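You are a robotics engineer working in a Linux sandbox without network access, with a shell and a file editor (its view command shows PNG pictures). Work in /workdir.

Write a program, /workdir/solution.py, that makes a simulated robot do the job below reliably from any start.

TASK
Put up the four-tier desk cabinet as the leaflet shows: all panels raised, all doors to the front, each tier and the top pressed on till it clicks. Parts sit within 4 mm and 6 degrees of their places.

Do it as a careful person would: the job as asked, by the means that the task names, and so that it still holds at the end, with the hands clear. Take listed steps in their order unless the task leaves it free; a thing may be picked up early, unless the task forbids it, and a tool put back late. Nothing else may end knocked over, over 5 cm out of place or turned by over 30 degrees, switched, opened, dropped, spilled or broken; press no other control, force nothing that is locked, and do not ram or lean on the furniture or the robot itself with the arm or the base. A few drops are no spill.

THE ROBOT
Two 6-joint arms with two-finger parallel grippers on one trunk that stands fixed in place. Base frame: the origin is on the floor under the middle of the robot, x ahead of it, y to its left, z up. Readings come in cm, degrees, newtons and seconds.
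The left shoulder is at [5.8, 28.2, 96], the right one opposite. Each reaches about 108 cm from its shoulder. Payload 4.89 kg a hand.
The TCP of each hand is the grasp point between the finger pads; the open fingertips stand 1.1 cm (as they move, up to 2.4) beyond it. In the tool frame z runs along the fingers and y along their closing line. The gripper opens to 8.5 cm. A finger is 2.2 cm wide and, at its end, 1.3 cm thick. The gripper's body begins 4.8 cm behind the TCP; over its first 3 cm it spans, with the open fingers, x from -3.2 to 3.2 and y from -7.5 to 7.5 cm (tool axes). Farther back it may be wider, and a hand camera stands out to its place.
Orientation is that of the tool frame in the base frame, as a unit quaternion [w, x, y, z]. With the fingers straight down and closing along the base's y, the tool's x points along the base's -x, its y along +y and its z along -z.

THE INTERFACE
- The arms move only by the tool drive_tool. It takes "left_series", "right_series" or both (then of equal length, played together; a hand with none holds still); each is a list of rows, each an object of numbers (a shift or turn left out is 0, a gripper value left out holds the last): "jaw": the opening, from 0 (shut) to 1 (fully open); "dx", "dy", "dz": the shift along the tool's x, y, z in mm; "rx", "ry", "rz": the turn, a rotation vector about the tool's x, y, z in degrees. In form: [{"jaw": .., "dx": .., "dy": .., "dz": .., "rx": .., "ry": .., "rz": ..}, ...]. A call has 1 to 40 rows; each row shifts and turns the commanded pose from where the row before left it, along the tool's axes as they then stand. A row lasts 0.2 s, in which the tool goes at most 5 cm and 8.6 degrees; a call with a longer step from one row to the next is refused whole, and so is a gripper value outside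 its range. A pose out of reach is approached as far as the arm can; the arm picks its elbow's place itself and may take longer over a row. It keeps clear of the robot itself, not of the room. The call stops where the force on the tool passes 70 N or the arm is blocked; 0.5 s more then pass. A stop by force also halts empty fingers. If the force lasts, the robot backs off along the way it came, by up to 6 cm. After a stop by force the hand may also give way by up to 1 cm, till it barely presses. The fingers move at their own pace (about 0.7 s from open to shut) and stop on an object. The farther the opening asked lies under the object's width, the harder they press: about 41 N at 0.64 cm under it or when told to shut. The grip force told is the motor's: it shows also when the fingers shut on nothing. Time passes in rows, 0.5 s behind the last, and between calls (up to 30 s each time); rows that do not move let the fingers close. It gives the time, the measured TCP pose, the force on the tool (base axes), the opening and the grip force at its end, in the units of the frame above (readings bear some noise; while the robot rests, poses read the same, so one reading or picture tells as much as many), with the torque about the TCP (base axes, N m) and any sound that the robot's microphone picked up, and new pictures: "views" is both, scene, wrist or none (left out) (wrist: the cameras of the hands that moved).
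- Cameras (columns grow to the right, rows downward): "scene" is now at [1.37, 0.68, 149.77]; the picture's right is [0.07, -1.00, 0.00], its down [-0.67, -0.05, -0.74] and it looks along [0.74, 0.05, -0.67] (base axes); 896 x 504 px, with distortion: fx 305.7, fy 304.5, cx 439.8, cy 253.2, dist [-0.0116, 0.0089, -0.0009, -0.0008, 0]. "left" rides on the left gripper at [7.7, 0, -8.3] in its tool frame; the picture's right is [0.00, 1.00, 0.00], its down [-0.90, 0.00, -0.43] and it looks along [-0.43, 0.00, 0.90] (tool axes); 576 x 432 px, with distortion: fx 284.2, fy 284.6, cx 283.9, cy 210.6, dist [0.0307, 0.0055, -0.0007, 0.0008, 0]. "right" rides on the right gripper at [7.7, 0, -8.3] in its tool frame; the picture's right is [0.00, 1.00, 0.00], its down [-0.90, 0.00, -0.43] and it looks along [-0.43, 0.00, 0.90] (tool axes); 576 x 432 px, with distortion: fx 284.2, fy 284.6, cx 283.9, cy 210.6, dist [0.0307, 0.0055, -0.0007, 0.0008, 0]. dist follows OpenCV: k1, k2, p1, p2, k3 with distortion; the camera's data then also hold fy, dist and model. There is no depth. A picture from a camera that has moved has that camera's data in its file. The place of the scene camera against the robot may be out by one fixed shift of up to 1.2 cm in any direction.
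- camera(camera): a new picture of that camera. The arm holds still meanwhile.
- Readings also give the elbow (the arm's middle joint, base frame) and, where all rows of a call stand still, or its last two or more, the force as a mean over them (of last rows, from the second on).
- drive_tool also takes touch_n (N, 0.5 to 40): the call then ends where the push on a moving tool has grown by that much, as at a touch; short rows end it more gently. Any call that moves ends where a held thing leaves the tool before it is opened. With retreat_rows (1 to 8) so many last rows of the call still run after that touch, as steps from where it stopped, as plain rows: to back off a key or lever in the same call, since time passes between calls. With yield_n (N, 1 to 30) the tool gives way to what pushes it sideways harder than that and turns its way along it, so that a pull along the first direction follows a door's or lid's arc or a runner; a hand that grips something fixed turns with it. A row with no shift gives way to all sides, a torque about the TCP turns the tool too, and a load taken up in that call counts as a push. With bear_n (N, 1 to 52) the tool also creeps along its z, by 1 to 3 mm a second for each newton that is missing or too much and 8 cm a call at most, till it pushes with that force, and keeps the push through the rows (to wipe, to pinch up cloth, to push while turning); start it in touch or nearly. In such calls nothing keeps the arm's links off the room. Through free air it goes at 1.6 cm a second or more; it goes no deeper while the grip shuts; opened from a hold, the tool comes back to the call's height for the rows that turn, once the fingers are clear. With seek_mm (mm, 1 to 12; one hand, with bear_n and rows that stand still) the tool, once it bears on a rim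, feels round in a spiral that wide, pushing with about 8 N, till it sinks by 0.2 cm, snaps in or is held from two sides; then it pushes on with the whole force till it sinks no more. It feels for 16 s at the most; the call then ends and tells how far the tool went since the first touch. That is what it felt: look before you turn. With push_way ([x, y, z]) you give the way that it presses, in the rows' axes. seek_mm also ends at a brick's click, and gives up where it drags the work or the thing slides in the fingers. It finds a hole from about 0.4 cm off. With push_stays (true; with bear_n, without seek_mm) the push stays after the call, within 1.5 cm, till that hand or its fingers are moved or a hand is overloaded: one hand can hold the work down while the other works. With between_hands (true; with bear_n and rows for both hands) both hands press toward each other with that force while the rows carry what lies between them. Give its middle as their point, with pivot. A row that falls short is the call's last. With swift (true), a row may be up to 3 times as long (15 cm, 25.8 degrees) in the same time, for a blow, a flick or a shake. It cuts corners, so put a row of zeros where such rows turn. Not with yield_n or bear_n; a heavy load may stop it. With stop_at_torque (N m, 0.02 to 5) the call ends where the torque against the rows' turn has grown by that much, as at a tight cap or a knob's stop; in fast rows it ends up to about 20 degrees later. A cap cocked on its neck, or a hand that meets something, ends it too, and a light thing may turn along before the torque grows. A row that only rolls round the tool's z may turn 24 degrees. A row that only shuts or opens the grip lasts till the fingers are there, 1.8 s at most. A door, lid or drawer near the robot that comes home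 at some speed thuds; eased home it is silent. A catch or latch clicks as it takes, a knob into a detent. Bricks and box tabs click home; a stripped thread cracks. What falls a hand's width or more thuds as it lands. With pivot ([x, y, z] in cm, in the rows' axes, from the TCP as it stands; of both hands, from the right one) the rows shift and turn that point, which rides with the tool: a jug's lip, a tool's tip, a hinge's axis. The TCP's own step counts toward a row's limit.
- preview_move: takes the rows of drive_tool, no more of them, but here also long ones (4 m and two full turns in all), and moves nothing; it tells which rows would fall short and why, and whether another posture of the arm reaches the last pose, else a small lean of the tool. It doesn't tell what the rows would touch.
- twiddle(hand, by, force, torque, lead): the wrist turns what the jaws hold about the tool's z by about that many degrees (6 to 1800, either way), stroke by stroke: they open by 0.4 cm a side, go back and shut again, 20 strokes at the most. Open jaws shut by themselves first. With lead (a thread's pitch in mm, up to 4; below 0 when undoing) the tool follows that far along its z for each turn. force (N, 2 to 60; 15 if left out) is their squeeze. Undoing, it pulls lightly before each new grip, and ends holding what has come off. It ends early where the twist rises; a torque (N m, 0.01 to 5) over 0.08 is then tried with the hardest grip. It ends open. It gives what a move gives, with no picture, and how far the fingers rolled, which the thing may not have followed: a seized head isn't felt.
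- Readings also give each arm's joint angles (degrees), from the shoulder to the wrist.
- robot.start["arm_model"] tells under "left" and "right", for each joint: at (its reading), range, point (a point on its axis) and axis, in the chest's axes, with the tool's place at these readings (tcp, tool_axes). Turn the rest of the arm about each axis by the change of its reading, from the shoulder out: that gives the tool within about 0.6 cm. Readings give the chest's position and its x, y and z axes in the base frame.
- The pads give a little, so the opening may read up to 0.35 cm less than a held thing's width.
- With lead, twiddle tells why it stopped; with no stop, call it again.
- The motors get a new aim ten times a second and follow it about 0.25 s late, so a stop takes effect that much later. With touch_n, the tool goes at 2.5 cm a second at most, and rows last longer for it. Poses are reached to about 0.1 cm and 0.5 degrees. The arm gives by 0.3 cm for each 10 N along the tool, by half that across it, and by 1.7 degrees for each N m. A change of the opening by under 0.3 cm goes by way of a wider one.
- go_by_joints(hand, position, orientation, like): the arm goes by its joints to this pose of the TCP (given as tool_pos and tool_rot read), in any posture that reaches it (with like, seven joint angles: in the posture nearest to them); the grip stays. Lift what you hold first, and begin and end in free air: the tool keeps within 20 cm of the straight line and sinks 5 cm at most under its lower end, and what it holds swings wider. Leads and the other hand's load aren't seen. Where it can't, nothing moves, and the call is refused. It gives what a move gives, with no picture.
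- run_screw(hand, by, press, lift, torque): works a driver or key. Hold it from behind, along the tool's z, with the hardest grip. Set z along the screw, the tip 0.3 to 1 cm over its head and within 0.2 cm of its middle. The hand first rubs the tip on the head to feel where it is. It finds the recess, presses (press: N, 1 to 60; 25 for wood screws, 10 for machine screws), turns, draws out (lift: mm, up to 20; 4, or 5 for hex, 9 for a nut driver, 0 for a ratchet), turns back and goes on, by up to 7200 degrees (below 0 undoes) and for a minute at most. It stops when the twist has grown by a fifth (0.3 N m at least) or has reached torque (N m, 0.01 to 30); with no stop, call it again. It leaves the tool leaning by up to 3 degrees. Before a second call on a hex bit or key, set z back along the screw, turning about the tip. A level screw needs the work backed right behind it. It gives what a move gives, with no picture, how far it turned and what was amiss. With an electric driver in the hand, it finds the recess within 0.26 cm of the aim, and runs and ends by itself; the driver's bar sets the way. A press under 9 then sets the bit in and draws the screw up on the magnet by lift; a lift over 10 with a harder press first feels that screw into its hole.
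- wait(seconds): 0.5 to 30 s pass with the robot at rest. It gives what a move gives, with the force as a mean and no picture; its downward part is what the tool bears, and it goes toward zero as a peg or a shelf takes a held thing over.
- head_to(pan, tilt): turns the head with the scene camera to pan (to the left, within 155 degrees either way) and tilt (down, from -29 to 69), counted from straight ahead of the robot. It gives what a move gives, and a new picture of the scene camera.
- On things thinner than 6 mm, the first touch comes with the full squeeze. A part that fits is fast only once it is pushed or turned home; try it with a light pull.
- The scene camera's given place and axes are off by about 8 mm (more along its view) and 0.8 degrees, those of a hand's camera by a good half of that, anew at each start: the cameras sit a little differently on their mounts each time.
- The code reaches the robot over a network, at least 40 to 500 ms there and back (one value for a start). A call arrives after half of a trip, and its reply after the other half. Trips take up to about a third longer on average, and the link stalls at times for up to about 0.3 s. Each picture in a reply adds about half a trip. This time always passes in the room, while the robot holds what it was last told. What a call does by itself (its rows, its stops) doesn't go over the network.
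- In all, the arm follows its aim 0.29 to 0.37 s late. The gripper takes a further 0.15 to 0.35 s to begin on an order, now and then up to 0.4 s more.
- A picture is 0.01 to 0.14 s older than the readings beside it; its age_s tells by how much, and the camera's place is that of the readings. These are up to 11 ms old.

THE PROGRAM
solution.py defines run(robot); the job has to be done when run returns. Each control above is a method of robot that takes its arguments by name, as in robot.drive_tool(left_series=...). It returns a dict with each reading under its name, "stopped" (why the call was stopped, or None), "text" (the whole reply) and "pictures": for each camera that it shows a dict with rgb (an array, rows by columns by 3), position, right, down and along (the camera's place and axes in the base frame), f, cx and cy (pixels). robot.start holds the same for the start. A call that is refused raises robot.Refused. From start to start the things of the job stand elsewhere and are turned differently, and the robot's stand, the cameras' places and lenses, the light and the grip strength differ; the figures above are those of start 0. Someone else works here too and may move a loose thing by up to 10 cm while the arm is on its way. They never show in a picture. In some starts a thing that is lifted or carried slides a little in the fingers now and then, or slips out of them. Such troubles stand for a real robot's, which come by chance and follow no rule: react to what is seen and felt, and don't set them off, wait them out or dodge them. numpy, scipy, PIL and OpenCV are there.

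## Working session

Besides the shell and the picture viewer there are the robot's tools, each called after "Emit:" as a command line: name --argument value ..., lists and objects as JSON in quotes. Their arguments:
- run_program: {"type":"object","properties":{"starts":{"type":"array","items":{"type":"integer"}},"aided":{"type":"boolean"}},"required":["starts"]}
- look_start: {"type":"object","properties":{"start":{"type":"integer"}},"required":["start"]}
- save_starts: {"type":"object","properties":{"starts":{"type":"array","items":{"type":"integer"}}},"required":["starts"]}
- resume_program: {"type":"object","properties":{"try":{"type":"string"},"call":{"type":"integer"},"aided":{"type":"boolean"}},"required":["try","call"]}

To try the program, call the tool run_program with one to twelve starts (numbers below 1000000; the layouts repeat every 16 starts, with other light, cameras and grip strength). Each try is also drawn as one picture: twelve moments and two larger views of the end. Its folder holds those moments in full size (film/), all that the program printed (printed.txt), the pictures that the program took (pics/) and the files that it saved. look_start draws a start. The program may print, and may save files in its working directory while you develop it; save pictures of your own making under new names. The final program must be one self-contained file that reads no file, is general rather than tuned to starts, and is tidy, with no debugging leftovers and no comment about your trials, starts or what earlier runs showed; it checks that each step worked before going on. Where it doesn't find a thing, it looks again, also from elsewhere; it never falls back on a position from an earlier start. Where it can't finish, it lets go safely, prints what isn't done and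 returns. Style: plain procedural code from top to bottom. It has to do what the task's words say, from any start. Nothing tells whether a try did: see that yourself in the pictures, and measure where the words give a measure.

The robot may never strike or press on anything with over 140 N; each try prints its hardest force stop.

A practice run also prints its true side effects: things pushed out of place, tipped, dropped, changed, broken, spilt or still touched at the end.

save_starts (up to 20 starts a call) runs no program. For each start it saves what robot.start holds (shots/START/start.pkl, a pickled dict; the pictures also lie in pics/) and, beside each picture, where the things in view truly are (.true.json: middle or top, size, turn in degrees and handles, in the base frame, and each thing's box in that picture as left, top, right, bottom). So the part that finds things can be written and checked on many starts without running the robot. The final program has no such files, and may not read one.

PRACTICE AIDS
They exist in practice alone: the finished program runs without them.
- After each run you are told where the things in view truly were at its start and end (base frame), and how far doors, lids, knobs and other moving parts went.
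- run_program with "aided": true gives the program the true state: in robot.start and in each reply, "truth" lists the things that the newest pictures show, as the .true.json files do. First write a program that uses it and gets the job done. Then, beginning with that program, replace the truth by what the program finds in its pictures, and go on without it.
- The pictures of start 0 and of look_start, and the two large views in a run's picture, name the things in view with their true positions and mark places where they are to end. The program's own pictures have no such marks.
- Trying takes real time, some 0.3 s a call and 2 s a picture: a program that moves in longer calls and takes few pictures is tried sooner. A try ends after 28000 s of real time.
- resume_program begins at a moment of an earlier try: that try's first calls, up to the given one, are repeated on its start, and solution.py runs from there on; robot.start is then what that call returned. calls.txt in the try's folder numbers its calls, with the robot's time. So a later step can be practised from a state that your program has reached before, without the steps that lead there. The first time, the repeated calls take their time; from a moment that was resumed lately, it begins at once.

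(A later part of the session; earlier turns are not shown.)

```bash
cd /workdir; cat src/b_see.py
```

```text
# ---------------------------------------------------------------- pictures

def make_view(hand, picture, tool, opening):
    rgb = picture['rgb'].astype(np.float32)
    view = dict(picture, hand=hand, tool=tool, opening=opening)
    view['layers'] = {tint: rgb @ np.float32(weights) for tint, weights in TINTS.items()}
    view['glow'] = cv2.GaussianBlur(view['layers']['white'], (0, 0), 4) + 10
    return view


def camera_frame(view, mount=None):
    given = np.array(view['position'], float), np.array([view['right'], view['down'], view['along']], float).T
    return shifted(given, state['mount'][view['hand']] if mount is None else mount)


def project(view, points, mount=None):
    origin, axes = camera_frame(view, mount)
    local = (points - origin) @ axes
    depth = np.maximum(local[..., 2], 0.1)
    x, y = np.clip(local[..., 0] / depth, -1.6, 1.6), np.clip(local[..., 1] / depth, -1.6, 1.6)
    k1, k2, p1, p2, k3 = view['dist']
    r2 = x * x + y * y
    gain = 1 + r2 * (k1 + r2 * (k2 + r2 * k3))
    column = view['f'] * (x * gain + 2 * p1 * x * y + p2 * (r2 + 2 * x * x)) + view['cx']
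    row = view['fy'] * (y * gain + p1 * (r2 + 2 * y * y) + 2 * p2 * x * y) + view['cy']
    return np.stack([column, row], -1)


def sample(image, pixels):
    pixels = pixels.astype(np.float32)
    return cv2.remap(image, pixels[..., 0], pixels[..., 1], cv2.INTER_LINEAR, borderMode=cv2.BORDER_REPLICATE)


def behind_box(eye, points, frame, low, high):
    """Which points the box hides from the eye."""
    start = (eye - frame[0]) @ frame[1]
    ray = (points - eye) @ frame[1] + 1e-9
    a, b = (np.array(low) - start) / ray, (np.array(high) - start) / ray
    enter, leave = np.minimum(a, b).max(-1), np.maximum(a, b).min(-1)
    return (enter < leave) & (enter < 1) & (leave > 0)


def in_sight(view, points):
    """Which points lie in the picture and are not hidden by the hand's own fingers."""
    pixels = project(view, points)
    size = np.array(view['rgb'].shape[1::-1])
    seen = ((pixels > 5) & (pixels < size - 6)).all(-1)
    eye = camera_frame(view)[0]
    gap, tip = view['opening'] / 2, fingertip(view['opening'])
    boxes = [((-3.5, -8, -12), (3.5, 8, -4.5))]
    for s in (1, -1):
        boxes.append(((-1.5, s * (gap - 0.3), -5), (1.5, s * (gap + 1.7), tip + 0.4)))
        boxes.append(((-2.3, s * (gap - 1.5), -5), (2.3, s * (gap + 4.0), tip - 3.0)))
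    for low, high in boxes:
        seen &= ~behind_box(eye, points, view['tool'], low, high)
    return seen


# ---------------------------------------------------------------- the parts' edges

def face_edges(middle, first, second, tint):
    """The four edges of a rectangular face, given by its middle and two half sides."""
    return [(middle + s * a - b, middle + s * a + b, -s * a, tint)
            for a, b in ((first, second), (second, first)) for s in (1, -1)]


def panel_edges(name, panel, raised):
    """The edges that show one panel of a tier, folded or raised."""
    hinge, along, out, pivot = panel_axes(panel, 90 if raised else 0)
    length, half = PANELS[panel]['length'], PANELS[panel]['half']
    distance, width, thickness, height = PANELS[panel]['tab']
    if not raised:
        return face_edges(hinge + distance * along + height * out, thickness / 2 * along, width / 2 * pivot, 'white')
    middle = hinge + (distance + thickness / 2) * along + (height + 0.2) / 2 * out
    tab = face_edges(middle, (height - 0.2) / 2 * out, width / 2 * pivot, 'white')
    outer, inner = hinge + length * along + 0.2 * out, hinge + length * along - 0.2 * out
    foot = hinge * [1, 1, 0] + FLOOR * UP - 0.2 * out
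    if panel == 'back':
        return [(outer - half * pivot, outer + half * pivot, -out, 'white'),
                (foot - half * pivot, foot + half * pivot, -out, name)]
    if panel == 'front':
        return [(inner - half * pivot, inner + half * pivot, -out, name), tab[0], tab[2], tab[3]]
    return [(outer - half * pivot, outer + half * pivot, -out, 'white'), tab[0], tab[2], tab[3]]


def part_edges(view, name, frame, raised):
    """Edges of a part as (end, end, way into the face that stands out, tint); raised tells of each known panel."""
    outline = face_edges(np.zeros(3), HALF[0] * AHEAD, HALF[1] * LEFTWARD, 'white')
    if name == 'top':
        return ([(a + TOP_RIM * UP, b + TOP_RIM * UP, inward, tint) for a, b, inward, tint in outline]
                + face_edges(HANDLE[2] * UP, HANDLE[0] * AHEAD, HANDLE[1] * LEFTWARD, 'white'))
    eye = (camera_frame(view)[0] - frame[0]) @ frame[1]
    edges = []
    for panel, (a, b, inward, _) in zip(('back', 'front', 'left', 'right'), outline):
        facing = (eye - a) @ inward < 0
        rim = (FRONT_RIM if panel == 'front' else RIM) * UP
        if facing and name != 'white':
            edges.append((a, b, UP, name))
        elif facing or panel == 'front' or not raised.get(panel, True):
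            edges.append((a + rim, b + rim, inward, name))
    for panel in raised:
        edges += panel_edges(name, panel, raised[panel])
    return edges


def edge_points(edges):
    """Points along the edges, with each one's way along its edge, way inward, tint and edge number."""
    rows = []
    for number, (a, b, inward, tint) in enumerate(edges):
        length = np.linalg.norm(b - a)
        margin = min(0.5, (0.25 + 0.03 * length) / length)
        for share in np.linspace(margin, 1 - margin, max(1, int(2 * length))):
            rows.append((a + share * (b - a), (b - a) / length, inward / np.linalg.norm(inward), tint, number))
    return [np.array(column) for column in zip(*rows)]


def find_edges(view, frame, edges, reach):
    """Looks across each visible edge point, up to reach pixels, for the step that it should make."""
    local, along, inward, tints, numbers = edge_points(edges)
    points = frame[0] + local @ frame[1].T
    pixels = project(view, points)
    tangent = project(view, points + 0.05 * along @ frame[1].T) - pixels
    tangent /= np.linalg.norm(tangent, axis=1, keepdims=True) + 1e-9
    normal = tangent[:, ::-1] * [1, -1]
    normal *= np.sign(((project(view, points + 0.05 * inward @ frame[1].T) - pixels) * normal).sum(1))[:, None]
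    steps = np.arange(-reach - 1.5, reach + 1.6, 0.5)
    grid = pixels[:, None] + steps[:, None] * normal[:, None]
    profile = np.zeros(grid.shape[:2])
    for tint in set(tints):
        own = tints == tint
        profile[own] = sum(sample(view['layers'][tint], grid[own] + k * tangent[own, None]) for k in (-1.2, 0, 1.2)) / 3
    slope = (profile[:, 4:] + profile[:, 3:-1] - profile[:, 1:-3] - profile[:, :-4]) / 3 / sample(view['glow'], pixels[:, None])
    left, middle, right = slope[:, :-2], slope[:, 1:-1], slope[:, 2:]
    offsets = steps[3:-3]
    merit = np.where((middle >= left) & (middle > right), middle, 0) * np.exp(-0.5 * (offsets / reach) ** 2)
    best = np.arange(len(points)), merit.argmax(1)
    offset = offsets[best[1]] + 0.25 * np.clip((right - left)[best] / np.maximum((2 * middle - left - right)[best], 1e-9), -1, 1)
    strength = np.where(merit[best] > 0, middle[best], 0)
    seen = in_sight(view, points)
    found = dict(local=local, pixel=pixels + offset[:, None] * normal, normal=normal, offset=offset, number=numbers,
                 weight=np.clip((strength - 0.01) / 0.04, 0, 1))
    return {key: value[seen] for key, value in found.items()}


def misfit(view, frame, found, mount=None):
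    """Weighted distance in pixels between the model's edge points and the steps found."""
    pixels = project(view, frame[0] + found['local'] @ frame[1].T, mount)
    return ((pixels - found['pixel']) * found['normal']).sum(1) * found['weight']


def support(found):
    """Share of the visible edges that have their step where it belongs; long edges count a little more."""
    if len(found['number']) < 6:
        return 0.0
    counts = np.bincount(found['number'])[found['number']]
    return np.average(found['weight'] * (np.abs(found['offset']) < 1.3), weights=counts ** -0.5)


def solve(residuals, x, scale, rounds):
    """Least squares in which residuals beyond scale count less, and x is drawn lightly to zero."""
    unit = np.eye(len(x))
    for _ in range(rounds):
        r = residuals(x)
        slopes = np.array([residuals(x + 1e-4 * e) - r for e in unit]) / 1e-4
        weighted = slopes / (1 + (r / scale) ** 2)
        x = x - np.linalg.solve(weighted @ slopes.T + unit, weighted @ r + x)
    return x


def fit_part(view, name, frame, raised, slack=(2, 2, 0, 0, 0, 10)):
    """Moves the frame till the part's edges lie on the picture's; slack tells how freely in each of its six ways."""
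    slack = np.array(slack, float)
    change = np.zeros(6)
    for reach in (7, 4, 2, 2):
        now = shifted(frame, change * slack)
        found = find_edges(view, now, part_edges(view, name, now, raised), reach)
        change = solve(lambda c: misfit(view, shifted(frame, c * slack), found), change, reach / 3, 2)
    now = shifted(frame, change * slack)
    found = find_edges(view, now, part_edges(view, name, now, raised), 2)
    return now, support(found) * min(1, len(found['number']) / 90)


def outline_guesses(view, name, frame, radius, yaws, count):
    """The likeliest few frames of a part's outline within radius of the given frame."""
    layer = cv2.GaussianBlur(view['layers']['white' if name == 'top' else name], (0, 0), 1.5)
    steps = np.arange(-radius, radius + 0.1, 0.8)
    span = np.arange(-radius - 14, radius + 14.1, 0.4)
    maps = []
    for height in (0.3, TOP_RIM if name == 'top' else RIM):
        ground = frame[0] + np.stack(np.meshgrid(span, span, [height], indexing='ij'), -1)[:, :, 0]
        pixels = project(view, ground)
        slope = np.gradient(cv2.GaussianBlur(sample(layer, pixels), (0, 0), 1.0))
        maps.append(np.stack(slope, -1) * (in_sight(view, ground) / sample(view['glow'], pixels))[..., None])
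    sides = face_edges(np.zeros(3), HALF[0] * AHEAD, HALF[1] * LEFTWARD, name)
    scores = np.zeros((len(yaws), len(steps), len(steps)))
    for score, yaw in zip(scores, yaws):
        axes = turn(UP, yaw)
        for a, b, inward, _ in sides:
            cells = np.round((np.linspace(a, b, 12)[1:-1] @ axes.T + 14)[:, :2] / 0.4).astype(int)
            way = (axes @ inward)[:2] / np.linalg.norm(inward)
            rises = [cv2.dilate(np.clip(slopes @ way / 0.06, 0, 1), np.ones((3, 3))) for slopes in maps]
            score += np.max([sum(rise[i::2, j::2][:len(steps), :len(steps)] for i, j in cells) for rise in rises], 0)
    guesses = []
    for _ in range(count):
        k, i, j = np.unravel_index(scores.argmax(), scores.shape)
        guesses.append((frame[0] + [steps[i], steps[j], 0], turn(UP, yaws[k])))
        scores[:, max(i - 2, 0):i + 3, max(j - 2, 0):j + 3] = 0
    return guesses


def gap_between(middles, yaws, other):
    """Least gap between outlines at these middles and yaws, and another part's; below 0 they overlap."""
    c, s = np.cos(np.radians(yaws)), np.sin(np.radians(yaws))
    own = np.stack([np.stack([c, s], -1), np.stack([-s, c], -1)], -2)
    theirs = other[1][:2, :2].T
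    apart = middles[..., :2] - other[0][:2]
    overlap = np.abs(own @ theirs.T)
    along_own = np.abs((own * apart[..., None, :]).sum(-1)) - HALF - overlap @ HALF
    along_theirs = np.abs(apart @ theirs.T) - HALF - HALF @ overlap
    return np.maximum(along_own.max(-1), along_theirs.max(-1))


def search_part(view, name, frame, raised, radius, yaws, slack=(2, 2, 0, 0, 0, 10), taken=()):
    """The best fit of a part near a frame, away from the frames that are taken."""
    best = frame, 0.0
    guesses = [guess for guess in outline_guesses(view, name, frame, radius, yaws, 3 + int(radius))
               if all(gap_between(guess[0], yaw_of(guess[1]), other) > -3 for other in taken)]
    for guess in guesses[:6]:
        best = max(best, fit_part(view, name, guess, raised, slack), key=lambda fit: fit[1])
        if best[1] > 0.85:
            break
    return best


def desk_bounds(view, frames):
    """The desk's front edge, and its side edge on the side of this view's hand."""
    s = SIDE[view['hand']]
    middles = np.array([frame[0] for frame in frames])
    xs = np.arange(middles[:, 0].min() - 32, middles[:, 0].max(), 0.5)
    ys = s * np.arange((s * middles[:, 1]).max() - 30, (s * middles[:, 1]).max() + 50, 0.5)
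    ground = np.stack(np.meshgrid(xs, ys, [state['desk']], indexing='ij'), -1)[:, :, 0]
    colour = np.log(sample(cv2.GaussianBlur(view['rgb'].astype(np.float32), (0, 0), 1.2), project(view, ground)) + 8)
    shade = np.dstack([colour[..., 0] - colour[..., 2], colour[..., 1] - colour[..., 2], 0.12 * colour[..., 1]])
    distance = np.min([np.max(np.abs((ground - origin) @ axes)[..., :2] - HALF, -1) for origin, axes in frames], 0)
    usable = in_sight(view, ground) & (distance > 1.5)
    grey = np.median(shade[usable & (distance < 4)], 0)
    votes = np.clip((0.08 - np.linalg.norm(shade - grey, axis=-1)) / 0.04, -1, 1) * usable
    totals = votes[::-1].cumsum(0)[::-1].cumsum(1)
    i, j = np.unravel_index(totals.argmax(), totals.shape)
    return xs[i], ys[j]


def solve_mount(hand, sightings):
    """Finds how a camera really sits on its hand from sightings (view, part, its frame in that view) of resting parts."""
    names = sorted({name for _, name, _ in sightings})
    first = {name: frame for _, name, frame in sightings}

    def frames(x):
        return {name: level(*(first[name][0][:2] + x[6 + 3 * i:8 + 3 * i]), state['desk'], yaw_of(first[name][1]) + x[8 + 3 * i])
                for i, name in enumerate(names)}

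    def residuals(x):
        now = frames(x)
        return np.concatenate([misfit(view, now[name], edges, x[:6]) for (view, name, _), edges in zip(sightings, found)])

    x = np.append(state['mount'][hand], np.zeros(3 * len(names)))
    found = [find_edges(view, frame, part_edges(view, name, frame, FOLDED), 2) for view, name, frame in sightings]
    for scale in (4.0, 1.5, 0.7):
        x = solve(residuals, x, scale, 3)
        state['mount'][hand] = x[:6]
        now = frames(x)
        found = [find_edges(view, now[name], part_edges(view, name, now[name], FOLDED), 2) for view, name, _ in sightings]
    return now, min(support(edges) for edges in found)
```

```bash
cd /workdir; cat src/c_move.py
```

```text
# ---------------------------------------------------------------- reach and room

def tool_axes(axes, lean=0.0, spin=0.0):
    """Fingers down in these axes, spun about the vertical, with the wrist leaning to the camera's side."""
    return axes @ turn(UP, spin) @ turn(LEFTWARD, -lean) @ FINGERS_DOWN


def reach_left(hand, pose):
    """How much farther the arm could stretch at this pose of the tool."""
    wrist = pose[0] - 24.2 * pose[1][:, 2] - [6.0, 42.0 * SIDE[hand], 96.0]
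    radius = max(np.hypot(wrist[0], wrist[1]), 13.4)
    heading = np.arctan2(wrist[1], wrist[0]) + SIDE[hand] * np.arcsin(13.4 / radius)
    normal = np.array([-np.sin(heading), np.cos(heading), 0])
    link = np.cross(pose[1][:, 2], normal)
    return 81.7 - np.linalg.norm(wrist - (wrist @ normal) * normal - 10 * link / np.linalg.norm(link))


def height_of(name):
    return WALL_TOP if name != 'top' and any(state['raised'][name].values()) else 3.2


def room_left(pose, opening, ignore=()):
    """Least distance between the hand, taken as a few balls, and the parts."""
    gap = opening / 2
    balls = np.array([(0, s * y, z, r) for s in (1, -1) for y, z, r in
                      ((gap + 0.7, fingertip(opening) - 1.3, 1.4), (gap / 2 + 3, -3.5, 2.2), (4, -7, 3.5))]
                     + [(0, 0, -12, 5), (0, 0, -18, 5), (0, 0, -24, 6.5), (7.7, 0, -10, 4)])
    middles = pose[0] + balls[:, :3] @ pose[1].T
    least = 50.0
    for name, (origin, axes) in state['frames'].items():
        if name not in ignore:
            height = height_of(name)
            half = np.append(HALF + (1.0 if height > 4 else 0.0), height / 2)
            outside = np.abs((middles - origin) @ axes - height / 2 * UP) - half
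            least = min(least, (np.linalg.norm(np.maximum(outside, 0), axis=1) - balls[:, 3]).min())
    return least


def between(start, end, step, swing):
    """Poses along the straight way from start to end, no more than step and swing apart."""
    rotation = Rotation.from_matrix(start[1].T @ end[1]).as_rotvec(degrees=True)
    count = max(1, int(np.ceil(max(np.linalg.norm(end[0] - start[0]) / step, np.linalg.norm(rotation) / swing))))
    return [(start[0] + share * (end[0] - start[0]), start[1] @ turn(rotation, share))
            for share in np.arange(1, count + 1) / count]


def raised_by(pose, height):
    return pose[0] + height * UP, pose[1]


def placed(frame, local):
    """A pose given in a frame, in the base's axes."""
    return frame[0] + frame[1] @ local[0], frame[1] @ local[1]


def relative(frame, pose):
    """A pose in a frame's own axes."""
    return (pose[0] - frame[0]) @ frame[1], frame[1].T @ pose[1]


# ---------------------------------------------------------------- moving

def tool_pose(hand):
    w, x, y, z = state['reading'][hand + '_tool_rot']
    return np.array(state['reading'][hand + '_tool_pos'], float), Rotation.from_quat([x, y, z, w]).as_matrix()


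def opening_of(hand):
    return state['reading'][hand + '_opening']


def listen(reply):
    state['clicks'] += sum('snap' in line or 'click' in line for line in reply['text'].split('\n') if 'heard' in line)


def send(hand, rows, **options):
    """Plays the rows; tells whether they ran to their end."""
    for first in range(0, len(rows), 40):
        state['reading'] = state['robot'].drive_tool(**{hand + '_series': rows[first:first + 40]}, **options)
        listen(state['reading'])
        if state['reading']['stopped']:
            return False
    return True


def drive(hand, poses, opening=None, step=4.5, swing=8.0, **options):
    """Goes straight from pose to pose; tells whether the tool got to the last one."""
    now, rows = tool_pose(hand), []
    for goal in poses:
        for pose in between(now, goal, step, swing):
            shift, axes = relative(now, pose)
            values = np.append(10 * shift, Rotation.from_matrix(axes).as_rotvec(degrees=True))
            rows.append(dict(zip(('dx', 'dy', 'dz', 'rx', 'ry', 'rz'), values.tolist())))
            now = pose
    if opening is not None:
        rows[0]['jaw'] = opening / OPEN
    return send(hand, rows, **options) and np.linalg.norm(tool_pose(hand)[0] - now[0]) < 0.7


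def set_fingers(hand, opening):
    send(hand, [{'jaw': max(opening, 0) / OPEN}])
    return opening_of(hand)


def feel_to(hand, pose, force=5, step=0.4):
    """Creeps to the pose; tells whether it got there without a touch."""
    return drive(hand, [pose], step=step, touch_n=force)


def press_down(hand, force):
    send(hand, [{}] * 8, bear_n=force, push_way=(-UP @ tool_pose(hand)[1]).tolist())


def free_way(hand, goal, opening):
    """Poses that take the empty hand to the goal, over or in front of whatever stands in the way."""
    start = tool_pose(hand)
    needed = min(2.5, room_left(start, opening) - 0.1, room_left(goal, opening) - 0.1)
    for back in (0, 12, 24):
        for rise in (0, 3, 7, 13, 21, 31):
            height = max(start[0][2], goal[0][2]) + rise
            detour = [(np.array([pose[0][0] - back, pose[0][1], height]), pose[1]) for pose in (start, goal)]
            way = (detour if rise or back else []) + [goal]
            poses = [pose for a, b in zip([start] + way, way) for pose in between(a, b, 2.0, 10.0)]
            if all(room_left(pose, opening) >= needed and reach_left(hand, pose) > -1.5 for pose in poses):
                return way
    return None


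def park(hand):
    goal = np.array([52.0, 46.0 * SIDE[hand], state['desk'] + 36]), FINGERS_DOWN
    if np.linalg.norm(tool_pose(hand)[0] - goal[0]) > 3:
        drive(hand, free_way(hand, goal, OPEN) or [raised_by(tool_pose(hand), 12), goal])


def travel(hand, goal, opening):
    """Takes the empty hand to the goal and lets it settle; the other hand makes way."""
    if SIDE[hand] * (goal[0][1] - tool_pose(OTHER[hand])[0][1]) < 60:
        park(OTHER[hand])
    way = free_way(hand, goal, max(opening, opening_of(hand)))
    return way is not None and drive(hand, way + [goal], opening)


def back_off(hand, opening, height=7.0):
    """Lets go and draws the fingers straight up."""
    set_fingers(hand, opening)
    drive(hand, [raised_by(tool_pose(hand), height)])
```

```bash
cd /workdir; cat src/d_job.py
```

```text
# ---------------------------------------------------------------- looking

def look(hand):
    reply = state['robot'].camera(camera=hand)
    listen(reply)
    return make_view(hand, reply['pictures'][hand], tool_pose(hand), opening_of(hand))


def aim(target, distance, lean, spin):
    """The tool's pose at which its camera has the target in the clear part of the picture."""
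    axes = tool_axes(SQUARE, lean, spin)
    return target - distance * axes @ turn(LEFTWARD, -22) @ UP - axes @ CAMERA_ON_TOOL, axes


def look_at(hand, target, distance, spin=0.0):
    """A view of the target, as steep as the arm's reach and the parts allow."""
    poses = [aim(target, distance + farther, lean, spin + twist) for twist in (0, -20, 20, -40, 40)
             for farther in (0, 5) for lean in (0, 5, 10, 15, 20, 26, 32)]
    for pose in poses:
        if reach_left(hand, pose) > 1.5 and room_left(pose, OPEN) > 2.5 and travel(hand, pose, OPEN):
            return look(hand)
    return None


def hand_for(name):
    return 'left' if state['frames'][name][0][1] > state['site'][0][1] else 'right'


def survey():
    """Finds all parts and the desk's edges from above; returns each hand's view."""
    for x, y, height in ((60, 20, 48), (68, 12, 46), (56, 30, 52), (72, 26, 42)):
        views = {}
        for hand, s in SIDE.items():
            camera = np.array([x, s * y, state['desk'] + height])
            travel(hand, (camera - FINGERS_DOWN @ CAMERA_ON_TOOL, FINGERS_DOWN), OPEN)
            views[hand] = look(hand)
        frames = {}
        for name in TIERS[1:] + ('white', 'top'):
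            yaws = np.arange(-88, 90, 4) if name == 'top' else np.arange(-48, 49, 4)
            fits = [search_part(views[hand], name, level(x + 25, s * y, state['desk'], 0), FOLDED, 32, yaws,
                                (2, 2, 1, 0, 0, 10), list(frames.values())) for hand, s in SIDE.items()]
            frame, share = max(fits, key=lambda fit: fit[1])
            if share > 0.62:
                frames[name] = level(*frame[0][:2], state['desk'], yaw_of(frame[1]))
        if len(frames) == 5:
            state['frames'] = frames
            return views
    raise Unfinished('the parts were not all found')


def measure_desk(views):
    """Sees where the desk ends and feels how high it is."""
    bounds = {hand: desk_bounds(view, list(state['frames'].values())) for hand, view in views.items()}
    state['front'] = max(front for front, _ in bounds.values())
    state['ends'] = bounds['right'][1], bounds['left'][1]
    spots = np.stack(np.meshgrid(state['front'] + np.arange(5, 16), np.arange(state['ends'][0] + 5, state['ends'][1] - 5)), -1).reshape(-1, 2)
    free = np.min([np.max(np.abs((spots - origin[:2]) @ axes[:2, :2]) - HALF, -1) for origin, axes in state['frames'].values()], 0)
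    x, y = spots[free.argmax()]
    hand = 'left' if y > 0 else 'right'
    pose = np.array([x, y, state['desk'] + fingertip(0)]), FINGERS_DOWN
    if not travel(hand, raised_by(pose, 8), 0) or feel_to(hand, raised_by(pose, -4), 3, 0.3):
        raise Unfinished('the desk was not felt')
    state['desk'] = tool_pose(hand)[0][2] - fingertip(0)
    drive(hand, [raised_by(pose, 10)])
    for origin, _ in state['frames'].values():
        origin[2] = state['desk']


def calibrate(hand, overview):
    """Looks at the parts from several sides to learn how the camera sits; tells whether the views agree."""
    s = SIDE[hand]
    frames = state['frames']
    near = min(frames, key=lambda name: np.hypot(frames[name][0][0] - 60, frames[name][0][1] - frames['white'][0][1] - 25 * s))
    views = [overview] + [look_at(hand, frames[name][0], distance, spin)
                          for name, distance, spin in ((near, 30, -80 * s), (near, 30, 80 * s), ('white', 27, 0))]
    sightings = []
    for view in filter(None, views):
        for name, frame in frames.items():
            if in_sight(view, frame[0]) and np.linalg.norm(frame[0] - camera_frame(view)[0]) < 62:
                fit, share = search_part(view, name, frame, FOLDED, 2.4, yaw_of(frame[1]) + np.array([-3, 0, 3]), (2, 2, 1, 1, 1, 10))
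                if share > 0.72:
                    sightings.append((view, name, fit))
    if sum(name == near for view, name, _ in sightings if view is views[1] or view is views[2]) < 2:
        return False
    found, worst = solve_mount(hand, sightings)
    frames.update(found)
    return worst > 0.62


def prepare():
    for attempt in range(4):
        views = survey()
        if attempt == 0:
            measure_desk(views)
        if all(calibrate(hand, views[hand]) for hand in SIDE):
            return
        state['mount'] = {hand: np.zeros(6) for hand in SIDE}
    raise Unfinished('the cameras gave no views that agree')


def panel_states(view, name, frame):
    """For each panel: True if it is seen standing, False if lying, None if neither."""
    states = {}
    for panel in PANELS:
        lying, standing = (support(find_edges(view, frame, panel_edges(name, panel, raised), 2)) for raised in (False, True))
        states[panel] = None if max(lying, standing) < 0.4 else bool(standing > lying)
    return states


def recognise(view, name, frame, radius):
    """The part's frame and panels in this view, with how well they fit."""
    known = {panel: up for panel, up in state['raised'].get(name, {}).items() if up is not None}
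    spread = 4 if radius < 3 else 60
    others = [other for key, other in state['frames'].items() if key != name and abs(other[0][2] - frame[0][2]) < 3]
    fit, share = fit_part(view, name, frame, known)
    if share < 0.8:
        fit, share = max((fit, share), search_part(view, name, frame, known, radius, yaw_of(frame[1]) + np.arange(-spread, spread + 1, 4), taken=others),
                         key=lambda fit: fit[1])
    if name == 'top':
        return fit, {}, share
    states = panel_states(view, name, fit)
    fit, share = fit_part(view, name, fit, {panel: up for panel, up in states.items() if up is not None})
    return fit, states, share


def locate(hand, name):
    """Measures a part from close by; if it is not where it was, looks for it from farther off."""
    for distance, spin in ((27, 0), (27, 0), (44, 0), (27, 0), (44, -35), (27, 0), (44, 35), (27, 0), (52, 0), (27, 0)):
        frame = state['frames'][name]
        view = look_at(hand, frame[0], distance, spin)
        if view is None:
            continue
        fit, states, share = recognise(view, name, frame, 12 if distance < 30 else 24)
        if share > 0.6:
            state['frames'][name] = fit
            state['raised'][name] = states
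            if distance < 30 and np.linalg.norm(fit[0] - frame[0]) < 2.5:
                return fit
    raise Unfinished('the %s part was not found' % name)


# ---------------------------------------------------------------- raising the panels

def panel_plan(hand, panel):
    """Tool axes in the tier's frame, the slant at which the tab is taken, how far it is lifted, and the slant of the push."""
    if panel == 'back':
        return FINGERS_DOWN, 47, 68, 20
    if panel == 'front':
        return FINGERS_DOWN, 20, 68, 0
    return tool_axes(SQUARE, 0, -90 * SIDE[hand]), 25 if panel == hand else 36, 56, 8


def tab_pose(hand, panel, angle):
    """The tool's pose in the tier's frame as it holds the ends of a panel's tab, with the panel at this angle."""
    upright, slant, _, _ = panel_plan(hand, panel)
    hinge, along, out, pivot = panel_axes(panel, angle)
    distance, width, _, _ = PANELS[panel]['tab']
    axes = turn(pivot, angle - slant) @ upright
    flank = axes[:, 0] * np.sign(upright[:, 0] @ PANELS[panel]['inward'])
    held = hinge + distance * along + out + 0.1 * min(1, angle / 20) * UP
    return held + (0.4 - fingertip(width)) * axes[:, 2] - 0.7 * flank, axes


def push_pose(hand, panel, angle, short=0.0):
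    """The tool's pose in the tier's frame as the shut fingers touch the inside of a panel's edge."""
    upright, _, _, slant = panel_plan(hand, panel)
    hinge, along, out, pivot = panel_axes(panel, angle)
    inward = np.array(PANELS[panel]['inward'], float)
    axes = turn(pivot, -slant) @ upright
    flank = axes[:, 0] * np.sign(axes[:, 0] @ inward)
    return hinge + PANELS[panel]['length'] * along - 0.17 * out + 1.1 * flank - 1.4 * axes[:, 2] + short * inward, axes


def working_margin(hand, name, frame):
    """How much reach and room the hand has to spare for the panels that still lie, with the tier at this frame."""
    margin = 10.0
    for panel, up in state['raised'][name].items():
        if not up:
            lift = panel_plan(hand, panel)[2]
            for pose in (tab_pose(hand, panel, 0), tab_pose(hand, panel, lift), push_pose(hand, panel, 85)):
                pose = placed(frame, pose)
                margin = min(margin, reach_left(hand, pose), room_left(pose, 4.4, [name]) - 1)
    return margin


def push_panel(hand, frame, panel):
    """Pushes a half-raised panel on till it snaps upright."""
    lift = panel_plan(hand, panel)[2]
    start = placed(frame, push_pose(hand, panel, lift - 10, 0.6))
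    now = tool_pose(hand)
    axes = frame[1] @ FINGERS_DOWN if panel == 'back' else now[1]
    height = frame[0][2] + 13
    clear = now[0] + 2.4 * (now[1][:, 2] - axes[:, 2])
    drive(hand, [(np.append(clear[:2], max(height, clear[2])), axes)])
    above = np.append(start[0][:2], height), start[1]
    drive(hand, [above, above, above, raised_by(start, 2.5)], 0)
    if feel_to(hand, start, 6, 0.6):
        drive(hand, [placed(frame, push_pose(hand, panel, angle)) for angle in np.linspace(lift - 10, 85, 10)])
        drive(hand, [placed(frame, push_pose(hand, panel, 85, 0.8))])
    drive(hand, [raised_by(tool_pose(hand), 5)])


def raise_panel(hand, name, panel):
    """Lifts a panel by its tab till it stays, then pushes it upright."""
    frame = state['frames'][name]
    width = PANELS[panel]['tab'][1]
    if state['raised'][name][panel] is not None:
        grip = placed(frame, tab_pose(hand, panel, 0))
        if not travel(hand, raised_by(grip, 9), width + 1.6):
            return
        drive(hand, [raised_by(grip, 1.8)])
        if not feel_to(hand, grip, 6) or abs(set_fingers(hand, width - 0.5) - width + 0.05) > 0.25:
            back_off(hand, width + 1.6, 9)
            return
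        state['raised'][name][panel] = None
        lift = panel_plan(hand, panel)[2]
        drive(hand, [placed(frame, tab_pose(hand, panel, angle)) for angle in np.linspace(0, lift, 14)[1:]])
        set_fingers(hand, width + 1.4)
    elif not travel(hand, raised_by(placed(frame, push_pose(hand, panel, 60)), 6), 0):
        return
    push_panel(hand, frame, panel)
    state['raised'][name][panel] = True


# ---------------------------------------------------------------- moving the parts

def gaps_to_others(name, middles, yaws):
    """Least gap from the part, at these middles and yaws, to the other parts on the desk."""
    return np.min([gap_between(middles, yaws, other) - (1.3 if height_of(key) > 4 else 0)
                   for key, other in state['frames'].items() if key != name and other[0][2] < state['desk'] + 3], 0)


def free_place(name, x, y, gap=2.5):
    """The frame nearest to x, y at which the part stands square, on the desk and apart from the others."""
    xs = np.arange(state['front'] + HALF[0] + 1, state['front'] + 32, 0.5)
    ys = np.arange(state['ends'][0] + HALF[1] + 0.5, state['ends'][1] - HALF[1] - 0.5, 0.5)
    spots = np.stack(np.meshgrid(xs, ys), -1).reshape(-1, 2)
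    cost = np.hypot(2 * (spots[:, 0] - x), spots[:, 1] - y) + 30 * np.maximum(gap - gaps_to_others(name, spots, np.zeros(len(spots))), 0)
    return level(*spots[cost.argmin()], state['desk'], 0)


def sliding_way(name, goal):
    """Frames by which the part slides to the goal, keeping off the others and off the desk's back."""
    start = state['frames'][name]
    ends = np.array([[*frame[0][:2], yaw_of(frame[1])] for frame in (start, goal)])
    low, high = ends.min(0), ends.max(0)
    vias = np.stack(np.meshgrid(np.linspace(max(low[0] - 4, state['front'] + 6), high[0], 9), np.linspace(low[1] - 8, high[1] + 8, 17),
                                np.linspace(low[2], high[2], 5)), -1).reshape(-1, 1, 3)
    shares = np.linspace(0, 1, 13)[1:, None]
    paths = np.concatenate([ends[0] + shares * (vias - ends[0]), vias + shares * (ends[1] - vias)], 1)
    lengths = np.linalg.norm(np.diff(paths, axis=1, prepend=np.broadcast_to(ends[0], vias.shape)) * [1, 1, 0.2], axis=2)
    gaps = np.minimum(gaps_to_others(name, paths, paths[..., 2]), np.minimum(paths[..., 1] - state['ends'][0], state['ends'][1] - paths[..., 1]) - 6)
    via = vias[(lengths * (1 + 3 * np.maximum(2.5 - gaps, 0) ** 2)).sum(1).argmin(), 0]
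    return [level(*via[:2], state['desk'], via[2]), goal]


def side_tab_grip(side, lean):
    """The tool's pose in a folded tier's frame as it holds a side panel's tab across its thickness."""
    axes = tool_axes(SQUARE, lean)
    return np.array([0, 5.0 * SIDE[side], 2.2 + 1.1 * np.sin(np.radians(lean))]) - fingertip(0) * axes[:, 2], axes


def wall_grip(side, lean):
    """The tool's pose in a tier's frame as it holds a raised side panel, in front of the tab."""
    axes = tool_axes(SQUARE, lean)
    return np.array([-2.9, 9.45 * SIDE[side], 5.2]) - fingertip(0) * axes[:, 2], axes


def take(hand, frame, grip, width, opening, depth):
    """Comes down on a grip and shuts the fingers; tells whether they hold something of that width."""
    pose = placed(frame, grip)
    if not travel(hand, raised_by(pose, depth + 4), opening):
        return False
    drive(hand, [raised_by(pose, depth)])
    if feel_to(hand, pose, 6, 0.5) and abs(set_fingers(hand, 0) - width) < 0.2:
        return True
    back_off(hand, opening, depth + 4)
    return False


def slide(hand, name, goal):
    """Slides a tier over the desk to the goal."""
    frame = state['frames'][name]
    way = sliding_way(name, goal)
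    standing = state['raised'][name][hand]
    grips = [(wall_grip if standing else side_tab_grip)(hand, lean) for lean in (15, 22, 30, 38, 45)]
    grip = max(grips, key=lambda grip: min(min(3, reach_left(hand, placed(stop, grip)), room_left(placed(stop, grip), 2.4, [name]))
                                           for stop in [frame] + way))
    if take(hand, frame, grip, 0.45, 2.4, 3.5 if standing else 1.8):
        stops = [stop for a, b in zip([frame] + way, way) for stop in between(a, b, 1.5, 3.0)]
        drive(hand, [raised_by(placed(stop, grip), 0.15) for stop in [frame] + stops])
        origin, axes = placed(tool_pose(hand), relative(grip, (np.zeros(3), SQUARE)))
        state['frames'][name] = level(*origin[:2], state['desk'], yaw_of(axes))
        back_off(hand, 2.4)


def slide_till_there(hand, name, goal, tolerance=1.0):
    for _ in range(5):
        origin, axes = locate(hand, name)
        if np.linalg.norm(origin - goal[0]) < tolerance and abs(yaw_of(goal[1].T @ axes)) < 3:
            return
        slide(hand, name, goal)
    raise Unfinished('the %s tier could not be moved into place' % name)


def bench_for(hand, name):
    """Where a tier's panels are raised: at the desk's front, beside the cabinet's site."""
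    s = SIDE[hand]
    return free_place(name, state['front'], s * (22 if name == 'white' else max(s * state['site'][0][1] + 35, 24)))


def unfold(hand, name):
    """Raises the sides, then the back and the door frame, looking before each."""
    for _ in range(20):
        frame = locate(hand, name)
        lying = [panel for panel in (OTHER[hand], hand, 'back', 'front') if not state['raised'][name][panel]]
        if not lying:
            return
        bench = bench_for(hand, name)
        if working_margin(hand, name, frame) < min(1.0, working_margin(hand, name, bench) - 1.0) or abs(yaw_of(frame[1])) > 12:
            slide(hand, name, bench)
        else:
            raise_panel(hand, name, lying[0])
    raise Unfinished('the panels of the %s tier are not all raised' % name)


# ---------------------------------------------------------------- stacking

def held_frame(hand, grip):
    return placed(tool_pose(hand), relative(grip, (np.zeros(3), SQUARE)))


def seat(hand, grip, target):
    """Lowers the held part till it sinks into its seat, feeling round if it rests on the walls."""
    clicks = state['clicks']
    for du, dv in ((0, 0), (0.25, 0), (-0.25, 0), (0, 0.25), (0, -0.25), (0.3, 0.3), (-0.3, 0.3), (0.3, -0.3), (-0.3, -0.3)):
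        pose = placed(shifted(target, np.array([du, dv, 0, 0, 0, 0])), grip)
        drive(hand, [raised_by(pose, 1.1)], step=1.0)
        touched = not feel_to(hand, raised_by(pose, -0.8), 4, 0.15)
        height = tool_pose(hand)[0][2] - pose[0][2]
        if state['clicks'] > clicks or touched and -0.3 < height < 0.3:
            return True
        drive(hand, [raised_by(tool_pose(hand), 1.1 - height)])
    return False


def press_home(hand, target, clicks):
    """Presses on the middle of a seated tier's floor till it clicks."""
    for lean in (5, 10, 15):
        axes = tool_axes(target[1], lean)
        pose = target[0] + FLOOR * UP - fingertip(0) * axes[:, 2], axes
        if reach_left(hand, raised_by(pose, 9)) > 1:
            break
    if travel(hand, raised_by(pose, 9), 0) and drive(hand, [raised_by(pose, 2)]):
        feel_to(hand, raised_by(pose, -0.5), 4, 0.2)
        for force in (10, 18, 28):
            if state['clicks'] == clicks:
                press_down(hand, force)
    drive(hand, [raised_by(pose, 9)])


def carry(hand, name, grip, target):
    """Lifts the held part beside the stack and brings it over the target."""
    start = state['frames'][name]
    height = target[0][2] + 2.5
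    stops = [(np.append(frame[0][:2], height), frame[1]) for frame in (start, target)]
    return drive(hand, [placed(stop, grip) for a, b in zip([start] + stops, stops) for stop in between(a, b, 2.5, 5.0)])


def stack_tier(name, below):
    hand = hand_for(name)
    for _ in range(5):
        unfold(hand, name)
        target = raised_by(locate(hand, below), PITCH)
        frame = locate(hand, name)
        grip = wall_grip(hand, 15)
        if not take(hand, frame, grip, 0.42, 2.4, 3.5):
            continue
        clicks = state['clicks']
        carry(hand, name, grip, target)
        look(hand)
        if seat(hand, grip, target):
            state['frames'][name] = target
            back_off(hand, 2.4, 6)
            if state['clicks'] == clicks:
                press_home(hand, target, clicks)
            if state['clicks'] > clicks:
                return
        raise Unfinished('the %s tier is not on' % name)
    raise Unfinished('the %s tier is not on' % name)


def handle_grip(across, flip, lean):
    """The tool's pose in the top's frame as it holds the handle across its thickness, or else by its ends."""
    axes = tool_axes(SQUARE, lean, (90 if across else 0) + flip)
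    width = 2 * HANDLE[0 if across else 1]
    return (1.15 + 1.1 * abs(np.sin(np.radians(lean)))) * UP - fingertip(width) * axes[:, 2], axes


def stack_top(below):
    hand = hand_for('top')
    for _ in range(6):
        seat_frame = raised_by(locate(hand, below), PITCH)
        frame = locate(hand, 'top')
        best = None
        for across in (True, False):
            for flip in (0, 180):
                for lean in (0, 10, 20, 30, 40, -10, -20, -30, -40):
                    for half_turn in (0, 180):
                        grip = handle_grip(across, flip, lean)
                        target = seat_frame[0], seat_frame[1] @ turn(UP, half_turn)
                        poses = [raised_by(placed(frame, grip), 6), placed(frame, grip), raised_by(placed(target, grip), 3)]
                        spins = [yaw_of(pose[1] @ FINGERS_DOWN) for pose in poses]
                        if np.abs(spins).max() < 115 and abs(spins[0] - spins[2]) < 100:
                            margin = min(min(reach_left(hand, pose) for pose in poses), room_left(poses[1], 4 if across else OPEN, ['top']))
                            merit = 3 * min(margin, 2.5) + 3 * across - 0.03 * abs(lean) - 0.01 * abs(spins[0] - spins[2])
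                            if best is None or merit > best[0]:
                                best = merit, across, grip, target
        _, across, grip, target = best
        opening = 3.6 if across else OPEN
        if not take(hand, frame, grip, 2 * HANDLE[0 if across else 1] - 0.1, opening, 2.2):
            continue
        clicks = state['clicks']
        lifted = raised_by(frame, 5)
        drive(hand, [placed(lifted, grip)], step=2)
        beside = level(target[0][0], target[0][1] + SIDE[hand] * 28, lifted[0][2], yaw_of(target[1]))
        drive(hand, [placed(stop, grip) for stop in between(lifted, beside, 2.5, 5)])
        state['frames']['top'] = beside
        carry(hand, 'top', grip, target)
        look(hand)
        if seat(hand, grip, target):
            for force in (8, 14, 22):
                if state['clicks'] == clicks:
                    press_down(hand, force)
            state['frames']['top'] = target
            back_off(hand, opening, 4)
            if state['clicks'] > clicks:
                return
        raise Unfinished('the top is not on')
    raise Unfinished('the top is not on')


def build_base():
    """Unfolds the white tier where an arm reaches all of it, and puts it back square."""
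    origin = state['frames']['white'][0]
    state['site'] = level(max(origin[0] - 2.5, min(origin[0], state['front'] + 12)), origin[1], state['desk'], 0)
    hand = 'left' if sum(state['ends']) > 0 else 'right'
    s = SIDE[hand]
    for name in TIERS[1:]:
        if gap_between(np.array([state['front'] + 9, 22.0 * s]), 0.0, state['frames'][name]) < 2:
            slide_till_there(hand, name, free_place(name, state['front'], 46 * s))
    unfold(hand, 'white')
    slide_till_there(hand, 'white', free_place('white', *state['site'][0][:2], gap=1.0))


def run(robot):
    state.update(robot=robot, reading=robot.start, desk=DESK_HEIGHT, clicks=0, frames={},
                 mount={hand: np.zeros(6) for hand in SIDE}, raised={name: dict(FOLDED) for name in TIERS})
    try:
        prepare()
        build_base()
        for below, name in zip(TIERS, TIERS[1:]):
            stack_tier(name, below)
        stack_top(TIERS[-1])
        print('The cabinet is up.')
    except Unfinished as reason:
        print('Not finished: %s.' % reason)
    for hand in SIDE:
        park(hand)
```

```bash
cd /workdir; cat dev/hook.py dev/build.sh dev/data.py; ls runs/014_start1 | head -30; ls runs/014_start1/pics | tr '\n' ' '
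```

```text
# ---- development wrapper
import pickle
np.set_printoptions(precision=2, suppress=True, linewidth=200)
LOG=open('log.txt','w'); DEV={'n':0,'truth':{}}
def log(*a): print('%.0f'%state['reading']['clock'],*a,file=LOG,flush=True)
def tname(n): return 'desk cabinet top' if n=='top' else n+' desk tier'
def true_frame(T,n):
    t=T.get(tname(n))
    if t is None: return None
    c=np.array(t['centre'][:2]); yaw=t['yaw']+90
    p=[T.get(tname(n)+' '+k) for k in ('left side panel','right side panel')]
    if all(p):
        d=np.array(p[0]['pivot'])-p[1]['pivot']; y2=np.degrees(np.arctan2(-d[0],d[1])); yaw=np.clip(y2,yaw-.5,yaw+.5)
        c=(c+np.array(p[0]['pivot'][:2])+p[1]['pivot'][:2])/3
    return level(*c,t['centre'][2]-(1.3 if n=='top' else 1.2),yaw)
def true_angles(T,n):
    return {k:(T.get(tname(n)+' '+m) or {}).get('now',-1) for k,m in dict(left='left side panel',right='right side panel',back='back panel',front='door frame',ld='left door',rd='right door').items()}
def fs(f): return np.array([*f[0],yaw_of(f[1])])
class Spy:
    def __init__(s,r): s.r=r; s.start=r.start; s.Refused=r.Refused; s.calls=0
    def camera(s,camera):
        r=s.r.camera(camera=camera); s.calls+=1; DEV['truth']={t['name']:t for t in r.get('truth') or []}
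        pic={k:v for k,v in r['pictures'][camera].items() if k!='rgb'}
        pickle.dump(dict(pic=pic,truth=r.get('truth') or [],hand=camera,state={k:v for k,v in state['reading'].items() if k not in('pictures','truth')},
            own={k:v for k,v in state.items() if k not in('robot','reading')}),open('%03d.pkl'%s.calls,'wb'))
        for l in r['text'].split('\n'):
            if 'heard' in l: log('  cam',l)
        return r
    def drive_tool(s,**k):
        r=s.r.drive_tool(**k); s.calls+=1; h='left' if 'left_series' in k else 'right'
        extra=[l[:130] for l in r['text'].split('\n') if not l.startswith(('left_','right_','chest','head pan','clock','truth','left joints','right joints'))]
        log('   #%d'%s.calls,h[0],len(k[h+'_series']),{a:b for a,b in k.items() if a in('touch_n','bear_n')} or '',np.array(r[h+'_tool_pos']),'F',r[h+'_wrist_force'],'op',r[h+'_opening'],*extra)
        return r
def traced(f):
    def g(*a,**k):
        log(f.__name__,*[fs(x) if isinstance(x,tuple) else x for x in a if isinstance(x,(str,int,float,tuple))])
        r=f(*a,**k)
        if r is not None and not isinstance(r,dict): log(' ->',f.__name__,fs(r) if isinstance(r,tuple) else r)
        return r
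    return g
for _n in 'survey calibrate raise_panel slide take seat press_home carry stack_tier stack_top unfold build_base'.split():
    if _n in globals(): globals()[_n]=traced(globals()[_n])
_recognise=recognise
def recognise(view,name,frame,radius):
    fit,states,share=_recognise(view,name,frame,radius)
    t=true_frame(DEV['truth'],name); ang=true_angles(DEV['truth'],name)
    log('SEE #%d'%state['robot'].calls,name,fs(fit),'%.2f'%share,''.join({True:'U',False:'f',None:'?'}[v] for v in states.values()),
        *(['err',fs(fit)-fs(t),[round(a) for a in ang.values()]] if t else []))
    if CHEAT and t and name!='top' and max(ang.values())>5:
        return (np.append(t[0][:2],frame[0][2]),t[1]),{p:True if ang[p]>87 else False if ang[p]<5 else None for p in PANELS},1.0
    return fit,states,share
_run=run
def run(robot):
    state['reading']=robot.start
    _run(Spy(robot)); log('END',state['clicks'],state['desk'],state.get('front'),state.get('ends'),state['mount'])
cd /workdir
cat src/a_head.py src/b_see.py src/c_move.py src/d_job.py > solution.py
if [ "$1" != "" ]; then cat dev/hook.py >> solution.py; echo "CHEAT=$1" >> solution.py; fi
python -m py_compile solution.py
import pickle, sys, glob
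exec(open('/workdir/src/a_head.py').read()); exec(open('/workdir/src/b_see.py').read())
np.set_printoptions(precision=2, suppress=True, linewidth=200)
FLAT=FOLDED; state['desk']=74.0
state['mount']={'left':np.zeros(6),'right':np.zeros(6)}
def tname(n): return 'desk cabinet top' if n=='top' else n+' desk tier'
def load(f,hand=None):
    d=pickle.load(open(f,'rb')); st=d['state']
    if hand is None: hand=min(SIDE,key=lambda h:np.linalg.norm(np.array(st[h+'_tool_pos'])-d['pic']['position']))
    q=st[hand+'_tool_rot']
    v=make_view(hand,d['pic'],(np.array(st[hand+'_tool_pos']),Rotation.from_quat([*q[1:],q[0]]).as_matrix()),st[hand+'_opening'])
    v['truth']={t['name']:t for t in d['truth']}; v['file']=f
    return v
def true_frame(T,n):
    t=T.get(tname(n))
    if t is None: return None
    c=np.array(t['centre'][:2]); yaw=t['yaw']+90
    p=[T.get(tname(n)+' '+k) for k in ('left side panel','right side panel')]
    if all(p):
        d=np.array(p[0]['pivot'])-p[1]['pivot']; y2=np.degrees(np.arctan2(-d[0],d[1])); yaw=np.clip(y2,yaw-.5,yaw+.5)
        c=(c+np.array(p[0]['pivot'][:2])+p[1]['pivot'][:2])/3
    return level(*c,t['centre'][2]-(1.3 if n=='top' else 1.2),yaw)
def true_angles(T,n):
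    return {k:(T.get(tname(n)+' '+m) or {}).get('now',0) for k,m in dict(left='left side panel',right='right side panel',back='back panel',front='door frame').items()}
def draw(v,items,s=3,box=None):
    im=cv2.resize(v['rgb'][:,:,::-1],None,fx=s,fy=s,interpolation=cv2.INTER_CUBIC)
    allp=[]
    for n,fr,ang in items:
        f=find_edges(v,fr,part_edges(v,n,fr,ang),2)
        if not len(f['local']): continue
        px=project(v,fr[0]+f['local']@fr[1].T); allp.append(px)
        for p,w,o in zip(px,f['weight'],f['offset']):
            cv2.circle(im,tuple(np.round(((p+.5)*s-.5)*16).astype(int)),24,(0,200,0) if w>.5 and abs(o)<1.2 else (0,0,255),-1,cv2.LINE_AA,4)
    if box is not None:
        c=np.vstack(allp).mean(0); x0=int(np.clip(c[0]-box[0]/2,0,576-box[0])); y0=int(np.clip(c[1]-box[1]/2,0,432-box[1]))
        im=im[int(y0*s):int(y0*s)+int(box[1]*s),int(x0*s):int(x0*s)+int(box[0]*s)]
    return im
def sheet(ims,cols,name='/workdir/pics/m1.png'):
    ims=ims+[np.zeros_like(ims[0])]*(-len(ims)%cols)
    cv2.imwrite(name,np.vstack([np.hstack(ims[i:i+cols]) for i in range(0,len(ims),cols)]))
def load2(run,n):
    d=pickle.load(open('/workdir/runs/%s/%03d.pkl'%(run,n),'rb')); h=d['hand']; st=d['state']; q=st[h+'_tool_rot']
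    pic=dict(d['pic'],rgb=cv2.imread('/workdir/runs/%s/pics/%03d_%s.png'%(run,n,h))[:,:,::-1].copy())
    v=make_view(h,pic,(np.array(st[h+'_tool_pos']),Rotation.from_quat([*q[1:],q[0]]).as_matrix()),st[h+'_opening'])
    v['truth']={t['name']:t for t in d['truth']}; v['own']=d['own']; state.update(d['own'])
    return v
def sees(run):
    return [(int(l.split()[2][1:]),l.split()[3]) for l in open('/workdir/runs/%s/log.txt'%run) if ' SEE ' in l]
def err(fr,t): return np.append((fr[0]-t[0])[:2],(yaw_of(fr[1])-yaw_of(t[1])+90)%180-90)
003.pkl
006.pkl
011.pkl
013.pkl
016.pkl
019.pkl
021.pkl
023.pkl
026.pkl
029.pkl
032.pkl
034.pkl
036.pkl
039.pkl
041.pkl
043.pkl
046.pkl
049.pkl
052.pkl
054.pkl
056.pkl
059.pkl
061.pkl
063.pkl
066.pkl
069.pkl
072.pkl
074.pkl
076.pkl
079.pkl
000_left.json 000_left.png 000_right.json 000_right.png 000_scene.json 000_scene.png 003_left.json 003_left.png 007_right.json 007_right.png 014_left.json 014_left.png 017_left.json 017_left.png 021_left.json 021_left.png 025_right.json 025_right.png 028_right.json 028_right.png 030_right.json 030_right.png 034_left.json 034_left.png 038_right.json 038_right.png 042_left.json 042_left.png 045_left.json 045_left.png 047_left.json 047_left.png 051_right.json 051_right.png 054_right.json 054_right.png 056_right.json 056_right.png 060_left.json 060_left.png 064_right.json 064_right.png 068_left.json 068_left.png 070_left.json 070_left.png 073_left.json 073_left.png 077_right.json 077_right.png 079_right.json 079_right.png 082_right.json 082_right.png 085_left.json 085_left.png 089_right.json 089_right.png 093_left.json 093_left.png 095_left.json 095_left.png 097_left.json 097_left.png 101_right.json 101_right.png 103_right.json 103_right.png 106_right.json 106_right.png 108_right.json 108_right.png 118_right.json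 118_right.png 120_right.json 120_right.png 131_right.json 131_right.png 147_right.json 147_right.png 162_right.json 162_right.png 178_right.json 178_right.png 193_right.json 193_right.png 195_right.json 195_right.png 205_right.json 205_right.png 209_left.json 209_left.png 218_left.json 218_left.png 234_left.json 234_left.png 249_left.json 249_left.png 264_left.json 264_left.png 279_left.json 279_left.png 281_left.json 281_left.png 283_left.json 283_left.png 290_left.json 290_left.png 301_right.json 301_right.png 316_right.json 316_right.png 331_right.json 331_right.png 346_right.json 346_right.png 361_right.json 361_right.png 363_right.json 363_right.png 365_right.json 365_right.png 371_right.json 371_right.png 383_left.json 383_left.png 392_left.json 392_left.png 407_left.json 407_left.png 422_left.json 422_left.png 437_left.json 437_left.png 451_left.json 451_left.png 453_left.json 453_left.png 455_left.json 455_left.png 462_left.json 462_left.png 474_right.json 474_right.png 476_right.json 476_right.png 485_right.json 485_right.png 
```

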